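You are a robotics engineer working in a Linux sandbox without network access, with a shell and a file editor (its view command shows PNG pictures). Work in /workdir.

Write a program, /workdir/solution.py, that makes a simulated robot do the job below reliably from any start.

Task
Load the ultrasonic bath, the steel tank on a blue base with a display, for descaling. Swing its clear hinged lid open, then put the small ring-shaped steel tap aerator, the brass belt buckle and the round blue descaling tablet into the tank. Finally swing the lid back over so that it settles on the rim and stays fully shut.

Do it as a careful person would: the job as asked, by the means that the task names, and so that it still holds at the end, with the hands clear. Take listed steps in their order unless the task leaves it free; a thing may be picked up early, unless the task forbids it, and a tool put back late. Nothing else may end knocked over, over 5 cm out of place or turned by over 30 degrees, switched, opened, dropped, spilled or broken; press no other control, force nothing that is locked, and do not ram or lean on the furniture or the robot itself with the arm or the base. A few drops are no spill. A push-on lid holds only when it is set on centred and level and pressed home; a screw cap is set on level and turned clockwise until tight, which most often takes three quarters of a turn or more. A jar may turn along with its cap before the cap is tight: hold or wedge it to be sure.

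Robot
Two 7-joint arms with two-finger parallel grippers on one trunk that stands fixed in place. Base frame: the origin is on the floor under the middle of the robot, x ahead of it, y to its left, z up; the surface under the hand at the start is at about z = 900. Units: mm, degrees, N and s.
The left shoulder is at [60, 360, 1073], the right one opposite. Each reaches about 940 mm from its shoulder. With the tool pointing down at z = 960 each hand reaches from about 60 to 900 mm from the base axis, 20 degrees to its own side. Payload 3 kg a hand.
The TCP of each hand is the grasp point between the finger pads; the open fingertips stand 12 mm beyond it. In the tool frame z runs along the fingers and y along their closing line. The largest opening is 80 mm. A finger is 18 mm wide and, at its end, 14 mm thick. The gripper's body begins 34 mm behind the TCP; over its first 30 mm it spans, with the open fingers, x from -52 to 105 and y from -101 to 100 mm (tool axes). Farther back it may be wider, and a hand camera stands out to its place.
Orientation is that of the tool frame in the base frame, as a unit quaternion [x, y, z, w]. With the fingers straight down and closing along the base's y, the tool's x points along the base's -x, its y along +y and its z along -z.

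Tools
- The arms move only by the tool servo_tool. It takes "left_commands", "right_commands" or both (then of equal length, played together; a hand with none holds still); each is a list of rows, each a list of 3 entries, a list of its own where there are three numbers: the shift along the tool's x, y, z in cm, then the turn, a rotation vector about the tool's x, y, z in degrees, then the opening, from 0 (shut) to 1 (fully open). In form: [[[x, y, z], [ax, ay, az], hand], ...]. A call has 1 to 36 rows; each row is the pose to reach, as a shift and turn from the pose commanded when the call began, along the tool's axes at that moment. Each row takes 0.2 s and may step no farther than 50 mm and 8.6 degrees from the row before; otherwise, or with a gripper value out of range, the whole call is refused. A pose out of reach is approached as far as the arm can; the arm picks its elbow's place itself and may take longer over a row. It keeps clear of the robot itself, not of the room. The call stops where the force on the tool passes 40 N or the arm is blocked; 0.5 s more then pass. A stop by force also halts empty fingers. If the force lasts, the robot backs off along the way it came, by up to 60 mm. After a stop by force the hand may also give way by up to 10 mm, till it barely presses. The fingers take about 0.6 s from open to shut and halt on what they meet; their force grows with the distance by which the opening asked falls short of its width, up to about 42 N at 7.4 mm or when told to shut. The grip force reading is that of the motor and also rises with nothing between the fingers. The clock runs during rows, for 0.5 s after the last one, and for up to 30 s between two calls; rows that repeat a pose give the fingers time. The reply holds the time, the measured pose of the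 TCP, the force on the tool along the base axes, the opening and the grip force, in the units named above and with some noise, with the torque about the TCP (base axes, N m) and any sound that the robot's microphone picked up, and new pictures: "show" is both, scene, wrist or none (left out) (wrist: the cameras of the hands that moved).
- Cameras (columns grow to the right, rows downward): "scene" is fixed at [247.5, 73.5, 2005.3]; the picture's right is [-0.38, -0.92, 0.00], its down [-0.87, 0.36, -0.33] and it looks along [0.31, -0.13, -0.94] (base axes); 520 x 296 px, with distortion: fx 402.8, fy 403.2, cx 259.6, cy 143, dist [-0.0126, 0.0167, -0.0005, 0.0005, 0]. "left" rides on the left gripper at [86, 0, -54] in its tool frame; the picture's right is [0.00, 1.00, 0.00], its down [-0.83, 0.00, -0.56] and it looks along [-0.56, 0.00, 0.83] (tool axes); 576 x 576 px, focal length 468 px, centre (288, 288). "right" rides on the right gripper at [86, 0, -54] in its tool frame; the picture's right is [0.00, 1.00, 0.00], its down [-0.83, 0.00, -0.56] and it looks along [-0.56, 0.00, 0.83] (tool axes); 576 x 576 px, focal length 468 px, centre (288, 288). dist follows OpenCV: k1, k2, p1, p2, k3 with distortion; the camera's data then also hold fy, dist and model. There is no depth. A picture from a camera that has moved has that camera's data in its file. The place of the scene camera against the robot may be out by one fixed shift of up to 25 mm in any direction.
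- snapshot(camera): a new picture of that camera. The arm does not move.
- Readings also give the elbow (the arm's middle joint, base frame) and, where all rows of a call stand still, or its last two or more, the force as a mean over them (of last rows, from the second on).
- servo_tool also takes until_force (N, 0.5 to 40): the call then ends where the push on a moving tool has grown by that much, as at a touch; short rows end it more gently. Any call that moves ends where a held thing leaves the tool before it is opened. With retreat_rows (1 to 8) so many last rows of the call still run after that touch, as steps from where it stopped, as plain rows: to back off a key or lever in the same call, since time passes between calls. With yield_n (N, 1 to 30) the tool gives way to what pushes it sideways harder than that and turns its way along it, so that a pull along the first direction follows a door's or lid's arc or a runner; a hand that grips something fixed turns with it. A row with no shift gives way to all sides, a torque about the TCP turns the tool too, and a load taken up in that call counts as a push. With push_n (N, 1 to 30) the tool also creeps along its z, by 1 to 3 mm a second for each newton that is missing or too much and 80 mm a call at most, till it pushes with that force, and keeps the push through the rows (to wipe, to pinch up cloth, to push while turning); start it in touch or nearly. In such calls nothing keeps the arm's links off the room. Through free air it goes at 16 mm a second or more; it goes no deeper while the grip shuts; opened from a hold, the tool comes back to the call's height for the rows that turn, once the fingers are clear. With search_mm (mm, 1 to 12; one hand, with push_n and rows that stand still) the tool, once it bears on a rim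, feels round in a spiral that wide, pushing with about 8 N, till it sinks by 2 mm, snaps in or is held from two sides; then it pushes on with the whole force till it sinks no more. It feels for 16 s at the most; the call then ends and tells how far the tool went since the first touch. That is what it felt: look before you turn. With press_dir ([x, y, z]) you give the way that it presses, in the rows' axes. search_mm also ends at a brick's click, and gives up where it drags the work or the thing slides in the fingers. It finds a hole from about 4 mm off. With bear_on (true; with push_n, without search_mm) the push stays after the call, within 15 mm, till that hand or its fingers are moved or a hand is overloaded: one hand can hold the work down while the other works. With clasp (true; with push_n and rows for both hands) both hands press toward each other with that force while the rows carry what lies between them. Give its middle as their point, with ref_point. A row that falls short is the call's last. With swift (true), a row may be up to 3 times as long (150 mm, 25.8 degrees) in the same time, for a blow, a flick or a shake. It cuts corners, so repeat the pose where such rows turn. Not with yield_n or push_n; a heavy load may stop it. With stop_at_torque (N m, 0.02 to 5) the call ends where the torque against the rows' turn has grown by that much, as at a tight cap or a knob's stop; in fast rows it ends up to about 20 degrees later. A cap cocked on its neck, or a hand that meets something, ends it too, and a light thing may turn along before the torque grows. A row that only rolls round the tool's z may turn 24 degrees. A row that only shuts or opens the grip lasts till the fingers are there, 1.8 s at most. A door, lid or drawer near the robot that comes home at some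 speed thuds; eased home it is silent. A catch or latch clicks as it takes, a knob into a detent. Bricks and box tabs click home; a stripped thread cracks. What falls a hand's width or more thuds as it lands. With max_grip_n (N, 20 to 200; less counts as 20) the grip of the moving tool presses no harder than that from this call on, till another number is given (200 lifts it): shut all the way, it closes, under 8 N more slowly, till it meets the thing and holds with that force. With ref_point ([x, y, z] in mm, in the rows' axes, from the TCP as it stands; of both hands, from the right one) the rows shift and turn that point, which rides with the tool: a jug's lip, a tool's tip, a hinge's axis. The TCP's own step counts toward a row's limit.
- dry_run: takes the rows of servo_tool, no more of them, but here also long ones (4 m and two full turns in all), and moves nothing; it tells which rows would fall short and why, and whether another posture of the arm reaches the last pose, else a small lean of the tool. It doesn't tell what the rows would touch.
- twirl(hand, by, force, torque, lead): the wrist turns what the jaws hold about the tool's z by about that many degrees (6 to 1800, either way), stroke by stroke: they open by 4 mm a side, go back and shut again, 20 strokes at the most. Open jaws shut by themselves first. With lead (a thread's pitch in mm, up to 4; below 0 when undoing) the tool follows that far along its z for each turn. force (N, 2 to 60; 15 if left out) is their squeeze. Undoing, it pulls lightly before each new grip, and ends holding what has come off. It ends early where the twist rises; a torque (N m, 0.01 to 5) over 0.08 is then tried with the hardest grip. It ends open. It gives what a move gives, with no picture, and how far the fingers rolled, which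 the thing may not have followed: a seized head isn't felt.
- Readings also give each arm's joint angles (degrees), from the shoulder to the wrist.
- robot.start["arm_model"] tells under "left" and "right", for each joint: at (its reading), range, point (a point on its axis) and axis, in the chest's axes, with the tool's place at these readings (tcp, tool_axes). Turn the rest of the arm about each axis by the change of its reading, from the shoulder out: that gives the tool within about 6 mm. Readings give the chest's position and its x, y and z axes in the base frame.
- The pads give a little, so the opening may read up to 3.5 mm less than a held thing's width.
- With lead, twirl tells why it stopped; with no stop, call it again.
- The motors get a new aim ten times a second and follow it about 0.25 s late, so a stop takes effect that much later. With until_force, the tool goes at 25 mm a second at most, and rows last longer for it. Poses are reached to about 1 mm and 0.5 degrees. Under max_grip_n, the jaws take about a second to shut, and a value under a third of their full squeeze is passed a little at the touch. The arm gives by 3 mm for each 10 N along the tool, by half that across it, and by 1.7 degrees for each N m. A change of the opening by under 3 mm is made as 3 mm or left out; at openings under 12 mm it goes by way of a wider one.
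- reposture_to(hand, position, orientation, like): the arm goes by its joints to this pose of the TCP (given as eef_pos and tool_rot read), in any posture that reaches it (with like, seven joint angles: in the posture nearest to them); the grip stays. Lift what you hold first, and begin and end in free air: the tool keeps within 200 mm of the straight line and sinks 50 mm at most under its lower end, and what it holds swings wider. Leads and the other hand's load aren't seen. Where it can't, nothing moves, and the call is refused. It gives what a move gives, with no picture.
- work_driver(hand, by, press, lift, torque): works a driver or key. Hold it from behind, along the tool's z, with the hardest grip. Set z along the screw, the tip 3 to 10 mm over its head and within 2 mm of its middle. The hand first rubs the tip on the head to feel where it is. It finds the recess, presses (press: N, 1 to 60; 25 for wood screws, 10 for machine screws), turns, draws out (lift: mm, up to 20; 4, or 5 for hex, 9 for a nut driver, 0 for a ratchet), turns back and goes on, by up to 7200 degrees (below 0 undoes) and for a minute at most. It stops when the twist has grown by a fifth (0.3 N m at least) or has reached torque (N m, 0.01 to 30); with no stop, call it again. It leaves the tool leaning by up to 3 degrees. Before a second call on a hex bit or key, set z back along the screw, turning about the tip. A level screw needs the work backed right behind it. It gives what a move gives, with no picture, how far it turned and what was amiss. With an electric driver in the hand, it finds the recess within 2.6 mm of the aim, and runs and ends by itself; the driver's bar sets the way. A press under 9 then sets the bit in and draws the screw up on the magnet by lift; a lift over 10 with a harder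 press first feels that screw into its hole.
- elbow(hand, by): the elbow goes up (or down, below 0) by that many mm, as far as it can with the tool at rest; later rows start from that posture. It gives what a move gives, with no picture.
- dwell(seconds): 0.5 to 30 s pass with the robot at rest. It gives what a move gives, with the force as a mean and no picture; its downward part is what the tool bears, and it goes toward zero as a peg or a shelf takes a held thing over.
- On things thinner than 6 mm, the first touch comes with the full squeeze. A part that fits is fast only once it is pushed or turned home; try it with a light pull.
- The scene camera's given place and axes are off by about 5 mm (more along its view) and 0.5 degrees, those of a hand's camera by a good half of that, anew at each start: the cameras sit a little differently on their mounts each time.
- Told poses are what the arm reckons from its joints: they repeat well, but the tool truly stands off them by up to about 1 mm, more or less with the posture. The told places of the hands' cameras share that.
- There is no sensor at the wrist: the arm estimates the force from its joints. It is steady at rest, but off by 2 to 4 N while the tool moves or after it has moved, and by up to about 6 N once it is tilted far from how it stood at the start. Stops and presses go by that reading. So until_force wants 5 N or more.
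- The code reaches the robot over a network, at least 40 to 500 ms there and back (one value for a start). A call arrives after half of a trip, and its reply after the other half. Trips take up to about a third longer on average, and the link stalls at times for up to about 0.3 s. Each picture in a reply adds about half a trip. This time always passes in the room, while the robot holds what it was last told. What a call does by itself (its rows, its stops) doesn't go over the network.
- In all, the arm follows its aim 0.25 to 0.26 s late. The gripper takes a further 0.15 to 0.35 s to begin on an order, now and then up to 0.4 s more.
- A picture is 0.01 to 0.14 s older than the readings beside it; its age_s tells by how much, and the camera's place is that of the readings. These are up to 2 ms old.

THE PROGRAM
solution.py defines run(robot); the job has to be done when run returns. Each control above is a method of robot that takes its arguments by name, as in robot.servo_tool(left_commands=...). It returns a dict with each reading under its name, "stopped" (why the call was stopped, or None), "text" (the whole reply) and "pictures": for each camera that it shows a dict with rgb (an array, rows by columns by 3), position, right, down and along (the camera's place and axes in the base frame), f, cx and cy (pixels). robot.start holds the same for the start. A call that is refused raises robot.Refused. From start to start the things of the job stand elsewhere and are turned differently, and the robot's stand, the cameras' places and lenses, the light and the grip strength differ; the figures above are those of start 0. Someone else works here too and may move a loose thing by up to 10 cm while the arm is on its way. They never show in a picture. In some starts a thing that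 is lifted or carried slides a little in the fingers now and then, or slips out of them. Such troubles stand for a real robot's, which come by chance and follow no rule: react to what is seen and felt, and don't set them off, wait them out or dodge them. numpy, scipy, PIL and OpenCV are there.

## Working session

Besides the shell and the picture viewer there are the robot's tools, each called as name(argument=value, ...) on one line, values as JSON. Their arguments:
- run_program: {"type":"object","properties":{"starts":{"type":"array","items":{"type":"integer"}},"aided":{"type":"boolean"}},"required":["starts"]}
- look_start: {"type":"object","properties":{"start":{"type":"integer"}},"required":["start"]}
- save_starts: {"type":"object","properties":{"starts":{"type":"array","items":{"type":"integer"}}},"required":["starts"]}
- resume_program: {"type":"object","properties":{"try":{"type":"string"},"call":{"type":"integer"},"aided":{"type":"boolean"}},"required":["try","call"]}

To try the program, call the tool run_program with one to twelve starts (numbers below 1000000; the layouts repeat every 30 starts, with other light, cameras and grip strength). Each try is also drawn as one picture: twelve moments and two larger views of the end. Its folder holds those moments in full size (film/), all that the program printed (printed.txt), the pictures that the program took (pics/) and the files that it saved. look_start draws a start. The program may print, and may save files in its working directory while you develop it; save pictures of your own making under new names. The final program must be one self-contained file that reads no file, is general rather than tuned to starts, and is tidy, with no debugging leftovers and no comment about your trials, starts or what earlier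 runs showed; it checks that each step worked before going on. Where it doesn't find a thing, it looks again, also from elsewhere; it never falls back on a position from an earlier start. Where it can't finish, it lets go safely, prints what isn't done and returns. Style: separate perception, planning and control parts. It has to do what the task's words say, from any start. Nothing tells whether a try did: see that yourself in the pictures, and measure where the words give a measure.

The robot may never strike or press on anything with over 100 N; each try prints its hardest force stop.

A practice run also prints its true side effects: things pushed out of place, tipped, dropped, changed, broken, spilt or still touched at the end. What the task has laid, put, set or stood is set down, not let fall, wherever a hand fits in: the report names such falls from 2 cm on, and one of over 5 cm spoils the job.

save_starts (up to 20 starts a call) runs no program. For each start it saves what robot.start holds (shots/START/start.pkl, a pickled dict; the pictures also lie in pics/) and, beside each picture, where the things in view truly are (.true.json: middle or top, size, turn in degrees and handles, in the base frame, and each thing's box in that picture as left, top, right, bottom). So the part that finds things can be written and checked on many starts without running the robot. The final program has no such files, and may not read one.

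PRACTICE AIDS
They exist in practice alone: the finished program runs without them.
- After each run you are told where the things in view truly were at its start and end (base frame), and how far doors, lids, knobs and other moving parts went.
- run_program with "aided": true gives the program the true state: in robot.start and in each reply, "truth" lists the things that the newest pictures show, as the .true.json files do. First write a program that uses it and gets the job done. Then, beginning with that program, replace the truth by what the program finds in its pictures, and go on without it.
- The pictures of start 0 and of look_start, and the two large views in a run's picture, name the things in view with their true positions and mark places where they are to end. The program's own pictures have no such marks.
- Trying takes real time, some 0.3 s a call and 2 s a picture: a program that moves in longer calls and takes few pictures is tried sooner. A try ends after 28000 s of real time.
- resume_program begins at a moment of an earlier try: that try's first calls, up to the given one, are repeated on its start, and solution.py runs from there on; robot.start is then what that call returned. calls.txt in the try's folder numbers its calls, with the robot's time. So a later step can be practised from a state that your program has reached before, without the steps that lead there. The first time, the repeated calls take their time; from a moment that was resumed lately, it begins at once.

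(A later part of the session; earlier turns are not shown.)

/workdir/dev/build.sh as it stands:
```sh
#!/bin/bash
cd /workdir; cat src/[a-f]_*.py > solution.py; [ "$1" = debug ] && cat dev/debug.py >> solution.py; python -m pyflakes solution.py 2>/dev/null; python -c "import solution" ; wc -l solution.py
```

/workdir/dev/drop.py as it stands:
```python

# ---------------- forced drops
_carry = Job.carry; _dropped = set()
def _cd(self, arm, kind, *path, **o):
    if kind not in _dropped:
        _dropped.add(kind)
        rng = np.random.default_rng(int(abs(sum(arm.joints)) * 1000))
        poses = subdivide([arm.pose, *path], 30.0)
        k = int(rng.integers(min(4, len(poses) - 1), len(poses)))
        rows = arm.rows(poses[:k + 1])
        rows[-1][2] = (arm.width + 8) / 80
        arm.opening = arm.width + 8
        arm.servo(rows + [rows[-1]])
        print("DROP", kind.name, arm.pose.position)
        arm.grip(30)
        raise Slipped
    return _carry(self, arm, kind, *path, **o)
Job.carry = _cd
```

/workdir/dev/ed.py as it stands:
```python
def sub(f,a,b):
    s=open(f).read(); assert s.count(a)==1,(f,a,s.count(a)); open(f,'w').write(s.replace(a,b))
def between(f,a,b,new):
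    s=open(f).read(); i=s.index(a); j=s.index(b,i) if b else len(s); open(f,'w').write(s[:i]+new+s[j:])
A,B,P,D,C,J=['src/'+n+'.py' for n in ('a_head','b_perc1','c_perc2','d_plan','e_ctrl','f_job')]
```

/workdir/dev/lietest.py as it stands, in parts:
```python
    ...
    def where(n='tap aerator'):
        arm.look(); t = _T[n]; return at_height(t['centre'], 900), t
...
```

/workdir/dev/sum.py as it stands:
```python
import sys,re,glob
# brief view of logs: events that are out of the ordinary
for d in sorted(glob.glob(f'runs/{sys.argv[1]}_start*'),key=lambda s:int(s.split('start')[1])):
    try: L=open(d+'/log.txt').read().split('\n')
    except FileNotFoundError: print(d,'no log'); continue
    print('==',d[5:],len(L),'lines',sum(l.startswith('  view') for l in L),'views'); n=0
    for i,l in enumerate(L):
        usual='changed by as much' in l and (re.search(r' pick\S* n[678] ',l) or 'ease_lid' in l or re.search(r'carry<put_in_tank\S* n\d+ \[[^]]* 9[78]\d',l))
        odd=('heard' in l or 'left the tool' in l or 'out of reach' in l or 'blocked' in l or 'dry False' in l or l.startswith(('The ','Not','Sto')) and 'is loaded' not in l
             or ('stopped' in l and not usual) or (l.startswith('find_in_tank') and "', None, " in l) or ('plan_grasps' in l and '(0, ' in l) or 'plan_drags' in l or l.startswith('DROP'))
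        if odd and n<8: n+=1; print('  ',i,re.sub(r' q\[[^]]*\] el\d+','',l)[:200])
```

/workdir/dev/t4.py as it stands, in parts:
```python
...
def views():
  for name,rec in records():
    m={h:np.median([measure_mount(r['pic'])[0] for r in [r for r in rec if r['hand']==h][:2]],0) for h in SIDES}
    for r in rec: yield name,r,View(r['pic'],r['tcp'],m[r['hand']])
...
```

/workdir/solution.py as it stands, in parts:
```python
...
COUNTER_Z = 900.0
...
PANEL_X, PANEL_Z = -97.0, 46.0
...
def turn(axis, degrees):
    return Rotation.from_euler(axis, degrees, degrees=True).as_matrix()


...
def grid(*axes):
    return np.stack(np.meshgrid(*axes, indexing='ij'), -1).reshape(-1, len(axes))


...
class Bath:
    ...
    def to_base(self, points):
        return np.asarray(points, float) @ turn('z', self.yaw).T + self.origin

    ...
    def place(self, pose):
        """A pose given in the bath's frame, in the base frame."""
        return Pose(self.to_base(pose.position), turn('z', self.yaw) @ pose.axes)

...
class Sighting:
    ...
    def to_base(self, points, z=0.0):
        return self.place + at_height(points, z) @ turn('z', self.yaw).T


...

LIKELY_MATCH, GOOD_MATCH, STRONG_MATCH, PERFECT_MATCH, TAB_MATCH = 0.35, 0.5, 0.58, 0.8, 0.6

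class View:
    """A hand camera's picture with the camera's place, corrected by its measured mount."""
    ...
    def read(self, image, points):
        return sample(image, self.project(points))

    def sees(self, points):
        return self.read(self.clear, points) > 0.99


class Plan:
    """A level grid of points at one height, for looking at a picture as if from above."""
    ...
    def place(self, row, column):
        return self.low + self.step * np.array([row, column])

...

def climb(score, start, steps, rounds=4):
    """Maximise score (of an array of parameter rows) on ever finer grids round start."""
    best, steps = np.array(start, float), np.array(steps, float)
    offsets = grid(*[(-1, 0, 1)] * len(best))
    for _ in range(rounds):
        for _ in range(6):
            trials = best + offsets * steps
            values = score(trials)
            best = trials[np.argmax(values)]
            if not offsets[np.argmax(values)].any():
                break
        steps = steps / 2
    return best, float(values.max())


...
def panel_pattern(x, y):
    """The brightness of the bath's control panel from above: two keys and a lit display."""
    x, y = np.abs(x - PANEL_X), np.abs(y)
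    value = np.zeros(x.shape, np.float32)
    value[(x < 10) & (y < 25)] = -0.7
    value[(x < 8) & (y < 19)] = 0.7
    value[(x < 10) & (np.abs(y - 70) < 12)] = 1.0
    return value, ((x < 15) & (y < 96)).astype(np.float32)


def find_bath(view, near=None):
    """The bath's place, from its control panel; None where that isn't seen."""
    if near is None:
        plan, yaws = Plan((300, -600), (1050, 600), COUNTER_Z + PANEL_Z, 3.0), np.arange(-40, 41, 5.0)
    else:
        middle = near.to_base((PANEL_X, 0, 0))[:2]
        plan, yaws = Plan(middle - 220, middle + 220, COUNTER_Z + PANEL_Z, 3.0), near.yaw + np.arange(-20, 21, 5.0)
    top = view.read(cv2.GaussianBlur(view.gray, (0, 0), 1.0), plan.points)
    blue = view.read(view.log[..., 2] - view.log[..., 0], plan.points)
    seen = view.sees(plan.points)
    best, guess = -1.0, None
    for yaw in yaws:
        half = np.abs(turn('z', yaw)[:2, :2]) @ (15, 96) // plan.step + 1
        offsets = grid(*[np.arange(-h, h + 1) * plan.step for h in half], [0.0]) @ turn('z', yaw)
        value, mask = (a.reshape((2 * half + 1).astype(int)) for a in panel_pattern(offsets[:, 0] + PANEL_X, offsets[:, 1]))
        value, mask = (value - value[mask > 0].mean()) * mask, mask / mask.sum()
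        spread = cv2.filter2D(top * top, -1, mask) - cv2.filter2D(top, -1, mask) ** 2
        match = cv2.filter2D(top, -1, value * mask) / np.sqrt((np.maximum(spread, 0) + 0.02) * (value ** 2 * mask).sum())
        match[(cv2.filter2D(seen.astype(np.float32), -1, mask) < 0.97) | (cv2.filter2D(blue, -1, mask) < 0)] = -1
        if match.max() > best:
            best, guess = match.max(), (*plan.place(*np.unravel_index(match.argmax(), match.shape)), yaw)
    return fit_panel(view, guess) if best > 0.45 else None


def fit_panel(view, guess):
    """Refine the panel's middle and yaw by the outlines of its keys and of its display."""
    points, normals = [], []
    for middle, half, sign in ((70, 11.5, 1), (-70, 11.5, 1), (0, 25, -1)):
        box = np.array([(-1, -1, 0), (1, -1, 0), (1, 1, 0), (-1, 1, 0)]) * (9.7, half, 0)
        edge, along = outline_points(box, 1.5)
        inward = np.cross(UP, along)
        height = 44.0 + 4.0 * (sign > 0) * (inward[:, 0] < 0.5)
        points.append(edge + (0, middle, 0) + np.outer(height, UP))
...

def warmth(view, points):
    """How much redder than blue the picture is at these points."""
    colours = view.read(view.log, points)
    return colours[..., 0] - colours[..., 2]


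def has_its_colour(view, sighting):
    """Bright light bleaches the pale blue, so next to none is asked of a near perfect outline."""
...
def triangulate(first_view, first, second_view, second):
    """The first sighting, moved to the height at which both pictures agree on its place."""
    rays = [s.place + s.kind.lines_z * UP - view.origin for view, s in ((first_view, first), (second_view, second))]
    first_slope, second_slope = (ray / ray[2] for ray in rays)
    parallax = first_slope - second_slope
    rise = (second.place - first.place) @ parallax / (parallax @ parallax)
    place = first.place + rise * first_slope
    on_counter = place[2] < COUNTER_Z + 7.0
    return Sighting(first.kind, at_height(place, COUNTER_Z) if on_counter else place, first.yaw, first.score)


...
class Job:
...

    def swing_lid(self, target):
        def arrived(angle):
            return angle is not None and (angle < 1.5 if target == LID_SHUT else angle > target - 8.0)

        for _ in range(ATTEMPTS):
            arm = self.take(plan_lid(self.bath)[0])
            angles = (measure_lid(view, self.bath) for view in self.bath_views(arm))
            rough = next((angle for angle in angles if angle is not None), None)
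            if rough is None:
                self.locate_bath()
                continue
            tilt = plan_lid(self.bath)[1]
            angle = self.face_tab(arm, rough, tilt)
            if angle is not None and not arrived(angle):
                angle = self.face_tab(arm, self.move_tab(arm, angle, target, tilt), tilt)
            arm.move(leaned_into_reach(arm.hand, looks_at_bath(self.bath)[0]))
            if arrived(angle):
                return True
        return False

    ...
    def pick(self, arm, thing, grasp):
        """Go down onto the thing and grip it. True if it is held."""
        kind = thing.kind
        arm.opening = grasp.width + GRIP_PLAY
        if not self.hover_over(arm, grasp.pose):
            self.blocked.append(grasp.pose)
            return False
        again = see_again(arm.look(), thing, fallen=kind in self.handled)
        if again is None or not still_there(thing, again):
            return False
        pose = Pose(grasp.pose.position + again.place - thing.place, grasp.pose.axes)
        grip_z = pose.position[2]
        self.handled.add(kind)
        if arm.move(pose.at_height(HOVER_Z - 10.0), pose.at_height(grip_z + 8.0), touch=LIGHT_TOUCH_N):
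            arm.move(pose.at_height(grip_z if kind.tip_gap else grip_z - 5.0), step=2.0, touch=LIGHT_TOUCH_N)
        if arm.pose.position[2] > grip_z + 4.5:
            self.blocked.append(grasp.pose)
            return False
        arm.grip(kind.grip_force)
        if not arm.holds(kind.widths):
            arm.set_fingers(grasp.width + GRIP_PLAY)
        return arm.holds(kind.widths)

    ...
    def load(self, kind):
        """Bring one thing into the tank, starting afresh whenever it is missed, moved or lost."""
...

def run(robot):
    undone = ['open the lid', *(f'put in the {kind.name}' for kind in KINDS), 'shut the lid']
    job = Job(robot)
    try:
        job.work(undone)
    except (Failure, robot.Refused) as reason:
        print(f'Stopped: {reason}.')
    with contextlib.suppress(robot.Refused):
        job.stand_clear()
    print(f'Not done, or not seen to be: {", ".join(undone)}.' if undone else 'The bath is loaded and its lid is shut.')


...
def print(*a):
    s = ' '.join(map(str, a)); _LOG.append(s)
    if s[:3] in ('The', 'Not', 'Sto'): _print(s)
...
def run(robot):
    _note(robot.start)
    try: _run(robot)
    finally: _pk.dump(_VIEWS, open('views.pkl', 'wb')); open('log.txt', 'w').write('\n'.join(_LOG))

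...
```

```bash
cd /workdir && python dev/sum.py 023; grep -H "find_in_tank" runs/023_*/log.txt | cut -c10-330; grep -v "^  view\|^  dry" runs/023_start39/log.txt | sed -E 's/ q\[[^]]*\] el[0-9]+//' | cut -c1-200 | sed -n '/DROP tap/,/find_in_tank/p'
```

```text
== 023_start39 296 lines 44 views
   52   t94 l put_in_tank<load n17 [ 513.5  104.2 1128.6] [-35.   0.   0.] F[-0.8, 1.7, -0.5] w29.8 ['heard: thud']
   53 DROP tap aerator [ 513.5  104.2 1128.6]
   55 The tap aerator slipped out of the fingers.
   110   t183 l pick<load n8 [515.1 102.3 912. ] [-27.  -0.  -0.] F[1.8, 0.6, 1.4] w67.8 ['stops so far: 1, the hardest at 40 N', 'stopped in row 7 (left hand): the force on the tool passed its limit at 40 N
   112   t188 l put_in_tank<load n9 [ 514.5  102.5 1120.5] [-27.   0.   0.] F[-1.1, 1.4, 1.3] w52.2 ['heard: thud', 'stops so far: 1, the hardest at 40 N']
   113 DROP belt buckle [ 514.5  102.5 1120.5]
   115 The belt buckle slipped out of the fingers.
   169   t284 r put_in_tank<load n17 [ 524.2    3.6 1134.3] [-0.  0.  0.] F[-1.3, -0.4, 0.0] w44.5 ['heard: thud', 'stops so far: 1, the hardest at 40 N']
== 023_start40 239 lines 36 views
   14   t17 r move_tab<swing_lid n7 [ 610.4  -20.6 1043.3] [-0. 65.  0.] F[-1.7, 1.1, 1.9] w80.0 ["stopped in row 7 (right hand): the force on the tool changed by as much as was asked; the commanded pose no
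   60   t92 l put_in_tank<load n14 [ 463.   97. 1126.] [-55.  -0.  -0.] F[0.9, 1.4, -0.2] w31.3 ['heard: thud']
   61 DROP tap aerator [ 463.   97. 1126.]
   63 The tap aerator slipped out of the fingers.
   118   t186 r put_in_tank<load n16 [ 431.8  -74.5 1128. ] [-42.  -0.   0.] F[0.5, 0.3, 0.4] w55.6 ['heard: thud']
   119 DROP belt buckle [ 431.8  -74.5 1128. ]
   121 The belt buckle slipped out of the fingers.
   175   t275 r put_in_tank<load n19 [ 539.   -20.6 1133.6] [-1.  0. -0.] F[0.3, -0.2, -0.3] w44.5 ['heard: thud']
== 023_start44 283 lines 42 views
   48   t76 l put_in_tank<load n7 [ 617.9  213.  1077.9] [90. -0. -0.] F[-0.3, 0.8, -0.3] w31.3 ['heard: thud']
   49 DROP tap aerator [ 617.9  213.  1077.9]
   51 The tap aerator slipped out of the fingers.
   104   t164 l put_in_tank<load n6 [ 578.4   62.9 1050.1] [ 3.  0. -0.] F[-0.8, 2.2, 0.8] w52.5 ['heard: thud']
   105 DROP belt buckle [ 578.4   62.9 1050.1]
   107 The belt buckle slipped out of the fingers.
   161   t248 r put_in_tank<load n11 [ 483.6  -80.2 1123.1] [62. -0. -0.] F[0.7, 0.0, -0.5] w44.9 ['heard: thud']
   162 DROP descaling tablet [ 483.6  -80.2 1123.1]
== 023_start47 226 lines 33 views
   48   t81 l put_in_tank<load n14 [ 478.8  146.4 1125.3] [-56.  -0.  -0.] F[-0.6, -0.1, -0.2] w31.4 ['heard: thud']
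   49 DROP tap aerator [ 478.8  146.4 1125.3]
   51 The tap aerator slipped out of the fingers.
   104   t173 l put_in_tank<load n8 [ 576.6  177.6 1098.8] [-8. -0. -0.] F[0.3, 1.0, -0.6] w52.2 ['heard: thud']
   105 DROP belt buckle [ 576.6  177.6 1098.8]
   107 The belt buckle slipped out of the fingers.
   161   t261 r put_in_tank<load n19 [ 584.9   30.3 1133.9] [ 0. -0. -0.] F[0.0, 0.0, -0.3] w44.5 ['heard: thud']
   162 DROP descaling tablet [ 584.9   30.3 1133.9]
start39/log.txt:find_in_tank (0.4s): [('tap', '[680.5  85.1 954. ] yaw0 0.73', ([680.0, 86.0, 962.0], -90.0, 180))]
start39/log.txt:find_in_tank (0.5s): [('tap', '[680.8  85.8 954. ] yaw0 0.70', ([680.0, 86.0, 962.0], -90.0, 180)), ('bel', '[682.8 -17.7 954. ] yaw90 0.82', ([684.0, -20.0, 958.0], -90.0, 0))]
start39/log.txt:find_in_tank (0.4s): [('tap', '[680.3  86.5 954. ] yaw0 0.75', ([680.0, 86.0, 962.0], -90.0, 180)), ('bel', '[682.8 -16.5 954. ] yaw90 0.80', ([684.0, -20.0, 958.0], -90.0, 0)), ('des', '[704.3  60.5 954. ] yaw0 0.91', ([703.0, 60.0, 962.0], 51.0, 0))]
start40/log.txt:find_in_tank (0.4s): [('tap', '[672.1  35.2 954. ] yaw0 0.72', ([671.0, 38.0, 962.0], 178.0, 0))]
start40/log.txt:find_in_tank (0.5s): [('tap', '[670.8  39.2 954. ] yaw0 0.51', ([671.0, 38.0, 962.0], 178.0, 0)), ('bel', '[682.3 -70.8 954. ] yaw3 0.81', ([680.0, -69.0, 958.0], 0.0, 0))]
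start40/log.txt:find_in_tank (0.4s): [('tap', '[672.9  38.9 954. ] yaw0 0.51', ([671.0, 38.0, 962.0], 178.0, 0)), ('bel', '[681.9 -70.1 954. ] yaw0 0.77', ([680.0, -69.0, 958.0], 0.0, 0)), ('des', '[703.9  20.4 954. ] yaw0 0.83', ([704.0, 20.0, 962.0], -82.0, 0))]
start44/log.txt:find_in_tank (0.4s): [('tap', '[723.4  84.5 954. ] yaw0 0.73', ([723.0, 86.0, 962.0], 73.0, 0))]
start44/log.txt:find_in_tank (0.4s): [('tap', '[723.6  84.4 954. ] yaw0 0.70', ([723.0, 86.0, 962.0], 73.0, 0)), ('bel', '[733.6 -18.6 954. ] yaw89 0.83', ([733.0, -20.0, 958.0], -89.0, 0))]
start44/log.txt:find_in_tank (0.5s): [('tap', '[723.9  86.7 954. ] yaw0 0.60', ([723.0, 86.0, 962.0], 73.0, 0)), ('bel', '[731.9 -21.3 954. ] yaw90 0.86', ([733.0, -20.0, 958.0], -89.0, 0)), ('des', '[752.9  61.7 954. ] yaw0 0.86', ([753.0, 61.0, 962.0], 27.0, 0))]
start47/log.txt:find_in_tank (0.4s): [('tap', '[723.6  85.5 954. ] yaw0 0.73', ([723.0, 86.0, 962.0], 170.0, 0))]
start47/log.txt:find_in_tank (0.4s): [('tap', '[722.4  85.5 954. ] yaw0 0.75', ([723.0, 86.0, 962.0], 170.0, 0)), ('bel', '[731.9 -18.5 954. ] yaw90 0.84', ([731.0, -18.0, 958.0], 89.0, 0))]
start47/log.txt:find_in_tank (0.5s): [('tap', '[721.7  85.4 954. ] yaw0 0.76', ([723.0, 86.0, 962.0], 170.0, 0)), ('bel', '[734.2 -17.6 954. ] yaw88 0.83', ([731.0, -18.0, 958.0], 89.0, 0)), ('des', '[754.2  68.9 954. ] yaw0 0.92', ([753.0, 69.0, 962.0], -153.0, 0))]
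DROP tap aerator [ 513.5  104.2 1128.6]
  t96 l set_fingers<grip<put_in_tank<load n3 [ 513.5  104.2 1128.6] [-35.   0.   0.] F[-0.8, 1.7, -0.4] w0.0 
The tap aerator slipped out of the fingers.
  t97 l withdraw<load n2 [ 513.5  104.3 1128.6] [-35.   0.   0.] F[-0.8, 1.7, -0.4] w0.0 
  t99 l withdraw<load n7 [ 513.4  104.6 1119.7] [0. 0. 0.] F[-1.2, 0.4, 0.0] w80.0 
  t101 l look_from<look_at<spot_near<searches n3 [ 439.1  104.5 1121. ] [-0. -0. -0.] F[0.2, 1.6, -0.1] w80.0 
find_on_counter (0.1s): ('tap aerator', ['[558.5   9.7 900. ] yaw0 0.79'], ([559.0, 11.0, 908.0], -74.0, 180))
  t103 l look_from<look_at<spot_near<searches n4 [ 483.5    9.9 1119.5] [ 0. -0.  0.] F[0.1, 0.4, 0.8] w80.0 
find_on_counter (0.1s): ('tap aerator', ['[559.5   9.7 900. ] yaw0 0.74'], ([559.0, 11.0, 908.0], -74.0, 180))
  t105 l look_from<measure_height<locate<load n4 [ 483.5 -110.4 1119.8] [-0. -0.  0.] F[-0.8, 0.6, 0.3] w80.0 
see_again (0.1s): ('[559.   13.2 900. ] yaw0 0.68', ([559.0, 11.0, 908.0], -74.0, 180))
triangulate (0.0s): ('[554.8   9.6 907.5] yaw0 0.74', ([559.0, 11.0, 908.0], -74.0, 180))
plan_grasps (0.5s): (39, [(array([15., -0.,  0.]), 24.0), (array([15., 10.,  0.]), 24.0), (array([ 0., -0.,  0.]), 24.0)])
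plan_deposits (1.3s): (674, array([-25. ,  48. ,  79.5]))
  t110 l hover_over<pick<load n5 [ 554.5    9.7 1120.6] [15. -0. -0.] F[-1.2, -1.5, -0.6] w43.8 
  t116 l hover_over<pick<load n6 [554.9  10.4 985.3] [15.  0.  0.] F[0.1, 0.2, 0.8] w43.8 
see_again (0.0s): ('[554.8  10.6 907.5] yaw0 0.77', ([559.0, 11.0, 908.0], -74.0, 180))
  t120 l pick<load n4 [555.1  10.7 930.7] [15. -0.  0.] F[-1.4, 0.9, -0.5] w43.8 
  t122 l pick<load n5 [554.6  10.7 923.6] [15.  0. -0.] F[-0.1, 0.7, -0.1] w43.8 
  t124 l set_fingers<grip<pick<load n3 [554.6  10.7 923.8] [15.  0. -0.] F[-0.5, 1.2, 1.2] w23.0 
  t127 l carry<put_in_tank<load n12 [ 534.5   29.3 1134.4] [ 0. -0. -0.] F[0.9, 0.0, 0.3] w23.0 
find_bath (0.1s): (array([700.5,  27.6,  -0.6]), [777.0, 28.0, 1046.0])
  t130 l carry<put_in_tank<load n5 [ 586.    76.7 1077.7] [-1.  0. 24.] F[-1.1, -0.5, 1.3] w23.0 
  t134 l carry<put_in_tank<load n17 [ 676.1   76.6 1001.4] [-1. -0. 24.] F[-1.2, -0.7, -0.3] w23.0 
  t136 l carry<put_in_tank<load n9 [675.5  75.3 980.6] [-1. -0. 24.] F[-0.9, -1.1, 1.7] w23.0 ["stopped in row 9 (left hand): the force on the tool changed by as much as was asked; the commanded pose 
  t138 l set_fingers<grip<carry<put_in_tank n3 [675.4  75.4 980.6] [-1. -0. 24.] F[-1.4, -1.0, 1.5] w23.0 
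  t140 l set_fingers<put_in_tank<load n3 [675.4  75.4 980.6] [-1. -0. 24.] F[-1.4, -0.9, 1.0] w33.0 
  t143 l put_in_tank<load n11 [ 675.1   75.7 1078.2] [-1. -0. 24.] F[-1.5, 0.4, 0.0] w33.0 
  t144 l withdraw<load n2 [ 675.1   75.7 1078. ] [-1. -0. 24.] F[-1.5, 0.4, 0.1] w33.0 
  t146 l withdraw<load n7 [ 631.1   76.6 1120.1] [-0.  0.  0.] F[0.4, -0.1, 1.3] w80.0 
  t150 l look_from<seen_in_tank<load n14 [ 650.7   39.8 1134.7] [-86.   0.  -0.] F[-0.3, 0.8, -0.7] w80.0 
  t152 l withdraw<seen_in_tank<load n2 [ 650.7   39.9 1134.7] [-86.   0.  -0.] F[-0.4, 0.7, -0.7] w80.0 
  t155 l withdraw<seen_in_tank<load n15 [ 630.3   40.2 1120.3] [ 0. -0.  0.] F[-0.7, -0.6, 0.7] w80.0 
find_in_tank (0.4s): [('tap', '[680.5  85.1 954. ] yaw0 0.73', ([680.0, 86.0, 962.0], -90.0, 180))]
```

```bash
cd /workdir && python - <<'E'
import sys; sys.path.insert(0,'dev')
from ed import *
sub(J,"grip_z - 5.0), step=2.0, touch","grip_z - 5.0), step=1.3, touch")
E
dev/build.sh; awk 'length>120{print FILENAME": "FNR": "length}' src/*.py; python - <<'E'
import ast,re,collections
s=open('solution.py').read(); t=ast.parse(s)
names=set()
for n in ast.walk(t):
    if isinstance(n,(ast.FunctionDef,ast.ClassDef)): names.add(n.name)
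    if isinstance(n,ast.Name) and isinstance(n.ctx,ast.Store) and n.id.isupper(): names.add(n.id)
    if isinstance(n,ast.Attribute) and isinstance(n.ctx,ast.Store): names.add(n.attr)
print([n for n in names if len(re.findall(r'\b'+n+r'\b',s))<2])
print([n.name for n in ast.walk(t) if isinstance(n,ast.FunctionDef) and not ast.get_docstring(n) and n.end_lineno-n.lineno>7])
E
grep -n "#" solution.py | grep -v "=====" | cut -c1-150
```

```text
1250 solution.py
src/b_perc1.py: 134: 124
src/b_perc1.py: 137: 121
[]
['run', '__init__', 'scorer', 'scorer', '__init__', 'swing_lid']
18:# Geometry
27:# The hand, in its tool frame. The camera's axes are its right, down and viewing directions.
38:# The bath, in its own frame: origin on the counter under the tank's middle, x to the hinge.
47:# The tab on the lid's front edge, from the hinge with the lid shut.
142:    footprint: np.ndarray   # polygon round the whole thing
144:    lines: list             # points and directions of each line that shows as an edge
147:    sure_match: float       # a fit of its lines that needs no second opinion
148:    grips: dict             # its width between the fingers, by the hand's turn against it
149:    tip_gap: float = 3.5    # fingertips over the counter while gripping; at 0 they feel for it
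151:    yaws: range = range(1)  # the turns that look different
152:    windows: tuple = ()     # places where the ground shows through it
191:    place: np.ndarray       # the middle of its foot
205:# Perception
577:# Planning
583:PORCH_X = -70.0         # in the bath's frame; short of it, a hand turns freely beside the open lid
587:SHUT_TILT = 65.0        # of the hand at the shut lid's tab; the flatter, the less the tab has to pivot
590:# Hand, place and tilt of the looks that cover the counter; the first three show most of it.
785:# Control
900:# The job
920:        self.first_survey = []  # pictures of the counter before anything was picked up
921:        self.contents = {}      # what has been seen in the tank, by kind
922:        self.handled = set()    # the kinds that the fingers have been at, and that may have fallen
923:        self.blocked = []       # poses that met something on the way down
925:    # ---- Getting about
954:    # ---- The bath and its lid
1027:    # ---- The things
1218:    # ---- The whole
```

```bash
cd /workdir && python - <<'E'
import sys; sys.path.insert(0,'dev')
from ed import *
between(B,"def find_bath(view, near=None):","def fit_panel(view, guess):",'''def match_panel(view, plan, yaw):
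    """How well each plan point fits the middle of the panel at this yaw, from -1 to 1."""
    def mean(image, weights):
        return cv2.filter2D(image.astype(np.float32), -1, weights)

    half = np.abs(turn('z', yaw)[:2, :2]) @ (15, 96) // plan.step + 1
    offsets = grid(*[np.arange(-h, h + 1) * plan.step for h in half], [0.0]) @ turn('z', yaw)
    value, mask = (a.reshape((2 * half + 1).astype(int)) for a in panel_pattern(offsets[:, 0], offsets[:, 1]))
    value, mask = (value - value[mask > 0].mean()) * mask, mask / mask.sum()
    top = view.read(cv2.GaussianBlur(view.gray, (0, 0), 1.0), plan.points)
    spread = np.maximum(mean(top * top, mask) - mean(top, mask) ** 2, 0) + 0.02
    match = mean(top, value * mask) / np.sqrt(spread * (value ** 2 * mask).sum())
    seen_and_blue = (mean(view.sees(plan.points), mask) >= 0.97) & (mean(warmth(view, plan.points), mask) <= 0)
    return np.where(seen_and_blue, match, -1.0)


def find_bath(view, near=None):
    """The bath's place, from its control panel; None where that isn't seen."""
    if near is None:
        plan, yaws = Plan((300, -600), (1050, 600), COUNTER_Z + PANEL_Z, 3.0), np.arange(-40, 41, 5.0)
    else:
        middle = near.to_base((PANEL_X, 0, 0))[:2]
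        plan, yaws = Plan(middle - 220, middle + 220, COUNTER_Z + PANEL_Z, 3.0), near.yaw + np.arange(-20, 21, 5.0)
    matches = np.array([match_panel(view, plan, yaw) for yaw in yaws])
    best, row, column = np.unravel_index(matches.argmax(), matches.shape)
    return fit_panel(view, (*plan.place(row, column), yaws[best])) if matches.max() > PANEL_MATCH else None


''')
sub(B,'''    """The brightness of the bath's control panel from above: two keys and a lit display."""
    x, y = np.abs(x - PANEL_X), np.abs(y)''','''    """The brightness of the bath's control panel round its middle (two keys, a lit display), and its extent."""
    x, y = np.abs(x), np.abs(y)''')
sub(B,"LIKELY_MATCH, GOOD_MATCH, STRONG_MATCH, PERFECT_MATCH, TAB_MATCH = 0.35, 0.5, 0.58, 0.8, 0.6","LIKELY_MATCH, GOOD_MATCH, STRONG_MATCH, PERFECT_MATCH = 0.35, 0.5, 0.58, 0.8\nPANEL_MATCH, TAB_MATCH = 0.45, 0.6")
w='''def warmth(view, points):
    """How much redder than blue the picture is at these points."""
    colours = view.read(view.log, points)
    return colours[..., 0] - colours[..., 2]


'''
sub(P,w,'')
sub(B,"def climb(score",w+"def climb(score")
sub(P,"@ parallax / (parallax @ parallax)","@ parallax / max(parallax @ parallax, 0.01)")
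sub(J,'''    def swing_lid(self, target):
''','''    def swing_lid(self, target):
        """Open or shut the lid. True once a picture shows it there, with the hand off it."""
''')
sub(J,'''def run(robot):
''','''def run(robot):
    """Do the job, leave both hands open and clear, and say how it went."""
''')
E
cp solution.py /tmp/old_solution.py; dev/build.sh; awk 'length>120{print FILENAME": "FNR": "length}' src/*.py
python - <<'E'
import sys,pickle,glob,time,numpy as np
sys.path.insert(0,'/tmp'); sys.path.insert(0,'.')
import old_solution as O, solution as S
worst=0;n=0;mis=0;tt=0
for d in sorted(glob.glob('runs/02[13]_*')):
    V=pickle.load(open(d+'/views.pkl','rb')); b=None
    for v in V[:12]:
        a=O.find_bath(O.View(v['pic'],v['tcp'],v['mount']),b); t=time.time(); c=S.find_bath(S.View(v['pic'],v['tcp'],v['mount']),b); tt=max(tt,time.time()-t)
        n+=1
        if (a is None)!=(c is None): mis+=1
        elif a: worst=max(worst,abs(a.x-c.x),abs(a.y-c.y),abs(a.yaw-c.yaw)); b=a
print(n,mis,worst,tt)
E
cat > dev/nonear.py <<'E'

_sn = Job.spot_near
Job.spot_near = lambda self, kind, place, rank: None if kind in self.handled else _sn(self, kind, place, rank)
E
dev/build.sh debug; cat dev/drop.py dev/nonear.py >> solution.py
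```

```text
1257 solution.py
144 0 0 1.0244688987731934
1319 solution.py
```

run_program(starts=[34,41,49], aided=true)

```text
start 34: the program ran to its end; ended at 692 s after 322 calls; force stops 0; side effects: none; picture: runs/024_start34/film.png
truly, at the start (base frame, mm): ultrasonic bath lid middle [695.0, 80.0, 1041.0], turned to -0.0 degrees (shut 0.0, open 105.0); tap aerator middle [522.0, 263.0, 908.0], turned 66.0 degrees; ultrasonic bath top [700.0, 80.0, 954.0], turned -90.0 degrees; brass belt buckle middle [599.0, 266.0, 904.0], turned -31.0 degrees; descaling tablet middle [363.0, -162.0, 908.0], turned 7.0 degrees
truly, at the end (base frame, mm): ultrasonic bath lid middle [694.0, 80.0, 1041.0], turned to -0.0 degrees (shut 0.0, open 105.0); ultrasonic bath top [699.0, 80.0, 954.0], turned -90.0 degrees; brass belt buckle middle [683.0, 32.0, 958.0], turned 5.0 degrees; descaling tablet middle [701.0, 112.0, 962.0], turned -1.0 degrees; wind-up torch crank middle [518.0, -558.0, 966.0], turned to 0.0 degrees (shut 0.0, open 360.0); sponge middle [500.0, 350.0, 916.0]; battery tester button middle [526.0, -334.0, 927.0], slid to -0.0 (shut 0.0, open 3.0); wind-up torch switch switch middle [559.0, -501.0, 941.0], turned to -0.0 degrees (shut 0.0, open 20.0); battery tester middle [560.0, -360.0, 919.0], turned -90.0 degrees; wind-up torch middle [551.0, -535.0, 920.0], turned -104.0 degrees; battery charger refresh button middle [525.0, -200.0, 925.0], slid to -0.0 (shut 0.0, open 3.0); battery charger middle [580.0, -200.0, 918.0], turned -90.0 degrees; yellow sponge middle [640.0, 560.0, 916.0]; ultrasonic bath time button middle [601.0, 150.0, 946.0], slid to -0.0 (shut 0.0, open 3.0)
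truly, parts that move: ultrasonic bath lid turns from 0 (shut) to 105 (open) degrees: -0 at the start, -0 to 102.3 on the way, -0 at the end; ultrasonic bath time button slides from 0 (shut) to 3 (open) mm: -0 at the start, -0 to -0 on the way, -0 at the end; battery charger refresh button slides from 0 (shut) to 3 (open) mm: -0 at the start, -0 to -0 on the way, -0 at the end; battery tester button slides from 0 (shut) to 3 (open) mm: -0 at the start, -0 to -0 on the way, -0 at the end; wind-up torch crank turns from 0 (shut) to 360 (open) degrees: 0 at the start, 0 to 0 on the way, 0 at the end; wind-up torch switch switch turns from 0 (shut) to 20 (open) degrees: -0 at the start, -0 to -0 on the way, -0 at the end; ultrasonic bath start button slides from 0 (shut) to 3 (open) mm: -0 at the start, -0 to -0 on the way, -0 at the end; left top drawer slides from 0 (shut) to 380 (open) mm: 0 at the start, 0 to 0 on the way, 0 at the end
The tap aerator slipped out of the fingers.
The belt buckle slipped out of the fingers.
The belt buckle slipped out of the fingers.
The belt buckle slipped out of the fingers.
The descaling tablet slipped out of the fingers.
The bath is loaded and its lid is shut.

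start 41: the program ran to its end; ended at 699 s after 363 calls; force stops 0; side effects: none; picture: runs/024_start41/film.png
truly, at the start (base frame, mm): ultrasonic bath lid middle [695.0, 80.0, 1041.0], turned to -0.0 degrees (shut 0.0, open 105.0); tap aerator middle [575.0, 269.0, 908.0], turned 41.0 degrees; ultrasonic bath top [700.0, 80.0, 954.0], turned -90.0 degrees; brass belt buckle middle [452.0, -110.0, 904.0], turned -79.0 degrees; descaling tablet middle [405.0, -247.0, 908.0], turned 108.0 degrees; tea towel holder bottom arm middle [856.0, 166.0, 1557.0], turned to 8.0 degrees (shut 0.0, open 80.0); tea towel holder second arm middle [858.0, 176.0, 1599.0], turned to 13.0 degrees (shut 0.0, open 80.0); ultrasonic bath time button middle [602.0, 150.0, 946.0], slid to -0.0 (shut 0.0, open 3.0); battery charger refresh button middle [525.0, -200.0, 925.0], slid to -0.0 (shut 0.0, open 3.0)
truly, at the end (base frame, mm): ultrasonic bath lid middle [697.0, 77.0, 1041.0], turned to -0.0 degrees (shut 0.0, open 105.0); tap aerator middle [677.0, 132.0, 962.0], turned 95.0 degrees; ultrasonic bath top [702.0, 77.0, 954.0], turned -91.0 degrees; brass belt buckle middle [687.0, 42.0, 958.0], turned -142.0 degrees; descaling tablet middle [705.0, 110.0, 962.0], turned -111.0 degrees; wind-up torch crank middle [518.0, -558.0, 966.0], turned to 0.0 degrees (shut 0.0, open 360.0); sponge middle [500.0, 350.0, 916.0]; battery tester button middle [526.0, -334.0, 927.0], slid to -0.0 (shut 0.0, open 3.0); wind-up torch switch switch middle [559.0, -501.0, 941.0], turned to -0.0 degrees (shut 0.0, open 20.0); battery tester middle [560.0, -360.0, 919.0], turned -90.0 degrees; wind-up torch middle [551.0, -535.0, 920.0], turned -104.0 degrees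; battery charger refresh button middle [525.0, -200.0, 925.0], slid to -0.0 (shut 0.0, open 3.0); battery charger middle [580.0, -200.0, 918.0], turned -90.0 degrees; ultrasonic bath time button middle [605.0, 148.0, 946.0], slid to -0.0 (shut 0.0, open 3.0)
truly, parts that move: ultrasonic bath lid turns from 0 (shut) to 105 (open) degrees: -0 at the start, -0 to 101.6 on the way, -0 at the end; tea towel holder bottom arm turns from 0 (shut) to 80 (open) degrees: 8 at the start, 8 to 8 on the way, 8 at the end; tea towel holder second arm turns from 0 (shut) to 80 (open) degrees: 13 at the start, 13 to 13 on the way, 13 at the end; ultrasonic bath time button slides from 0 (shut) to 3 (open) mm: -0 at the start, -0 to -0 on the way, -0 at the end; battery charger refresh button slides from 0 (shut) to 3 (open) mm: -0 at the start, -0 to -0 on the way, -0 at the end; battery tester button slides from 0 (shut) to 3 (open) mm: -0 at the start, -0 to -0 on the way, -0 at the end; wind-up torch switch switch turns from 0 (shut) to 20 (open) degrees: -0 at the start, -0 to -0 on the way, -0 at the end; ultrasonic bath start button slides from 0 (shut) to 3 (open) mm: -0 at the start, -0 to -0 on the way, -0 at the end
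The tap aerator slipped out of the fingers.
The belt buckle slipped out of the fingers.
The descaling tablet slipped out of the fingers.
The descaling tablet slipped out of the fingers.
The bath is loaded and its lid is shut.

start 49: the program ran to its end; ended at 558 s after 237 calls; force stops 0; side effects: none; picture: runs/024_start49/film.png
truly, at the start (base frame, mm): ultrasonic bath lid middle [745.0, 80.0, 1041.0], turned to -0.0 degrees (shut 0.0, open 105.0); tap aerator middle [539.0, 183.0, 908.0], turned 153.0 degrees; ultrasonic bath top [750.0, 80.0, 954.0], turned -90.0 degrees; brass belt buckle middle [677.0, 282.0, 904.0], turned -174.0 degrees; descaling tablet middle [403.0, -128.0, 908.0], turned -70.0 degrees
truly, at the end (base frame, mm): ultrasonic bath lid middle [745.0, 83.0, 1041.0], turned to -0.0 degrees (shut 0.0, open 105.0); tap aerator middle [723.0, 138.0, 962.0], turned 144.0 degrees; ultrasonic bath top [750.0, 83.0, 954.0], turned -89.0 degrees; brass belt buckle middle [735.0, 37.0, 958.0], turned -89.0 degrees; descaling tablet middle [753.0, 122.0, 962.0], turned -69.0 degrees; wind-up torch crank middle [567.0, -558.0, 966.0], turned to 0.0 degrees (shut 0.0, open 360.0); sponge middle [550.0, 350.0, 916.0]; battery tester button middle [576.0, -334.0, 927.0], slid to -0.0 (shut 0.0, open 3.0); nail brush middle [510.0, 560.0, 917.0], turned -75.0 degrees; wind-up torch switch switch middle [609.0, -501.0, 941.0], turned to -0.0 degrees (shut 0.0, open 20.0); battery tester middle [610.0, -360.0, 919.0], turned -90.0 degrees; wind-up torch middle [601.0, -535.0, 920.0], turned -104.0 degrees; battery charger refresh button middle [575.0, -200.0, 925.0], slid to -0.0 (shut 0.0, open 3.0); yellow duster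 middle [387.0, 118.0, 901.0], its own corners [[256.0, 235.0, 901.0], [268.0, -4.0, 901.0], [510.0, 6.0, 901.0], [498.0, 245.0, 901.0]], 100% lying open
truly, parts that move: ultrasonic bath lid turns from 0 (shut) to 105 (open) degrees: -0 at the start, -0 to 101.4 on the way, -0 at the end; battery charger refresh button slides from 0 (shut) to 3 (open) mm: -0 at the start, -0 to -0 on the way, -0 at the end; battery tester button slides from 0 (shut) to 3 (open) mm: -0 at the start, -0 to -0 on the way, -0 at the end; wind-up torch crank turns from 0 (shut) to 360 (open) degrees: 0 at the start, 0 to 0 on the way, 0 at the end; wind-up torch switch switch turns from 0 (shut) to 20 (open) degrees: -0 at the start, -0 to -0 on the way, -0 at the end; ultrasonic bath time button slides from 0 (shut) to 3 (open) mm: -0 at the start, -0 to -0 on the way, -0 at the end; ultrasonic bath start button slides from 0 (shut) to 3 (open) mm: -0 at the start, -0 to -0 on the way, -0 at the end; left top drawer slides from 0 (shut) to 380 (open) mm: 0 at the start, 0 to 0 on the way, 0 at the end
The tap aerator slipped out of the fingers.
The belt buckle slipped out of the fingers.
The descaling tablet slipped out of the fingers.
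The bath is loaded and its lid is shut.
```

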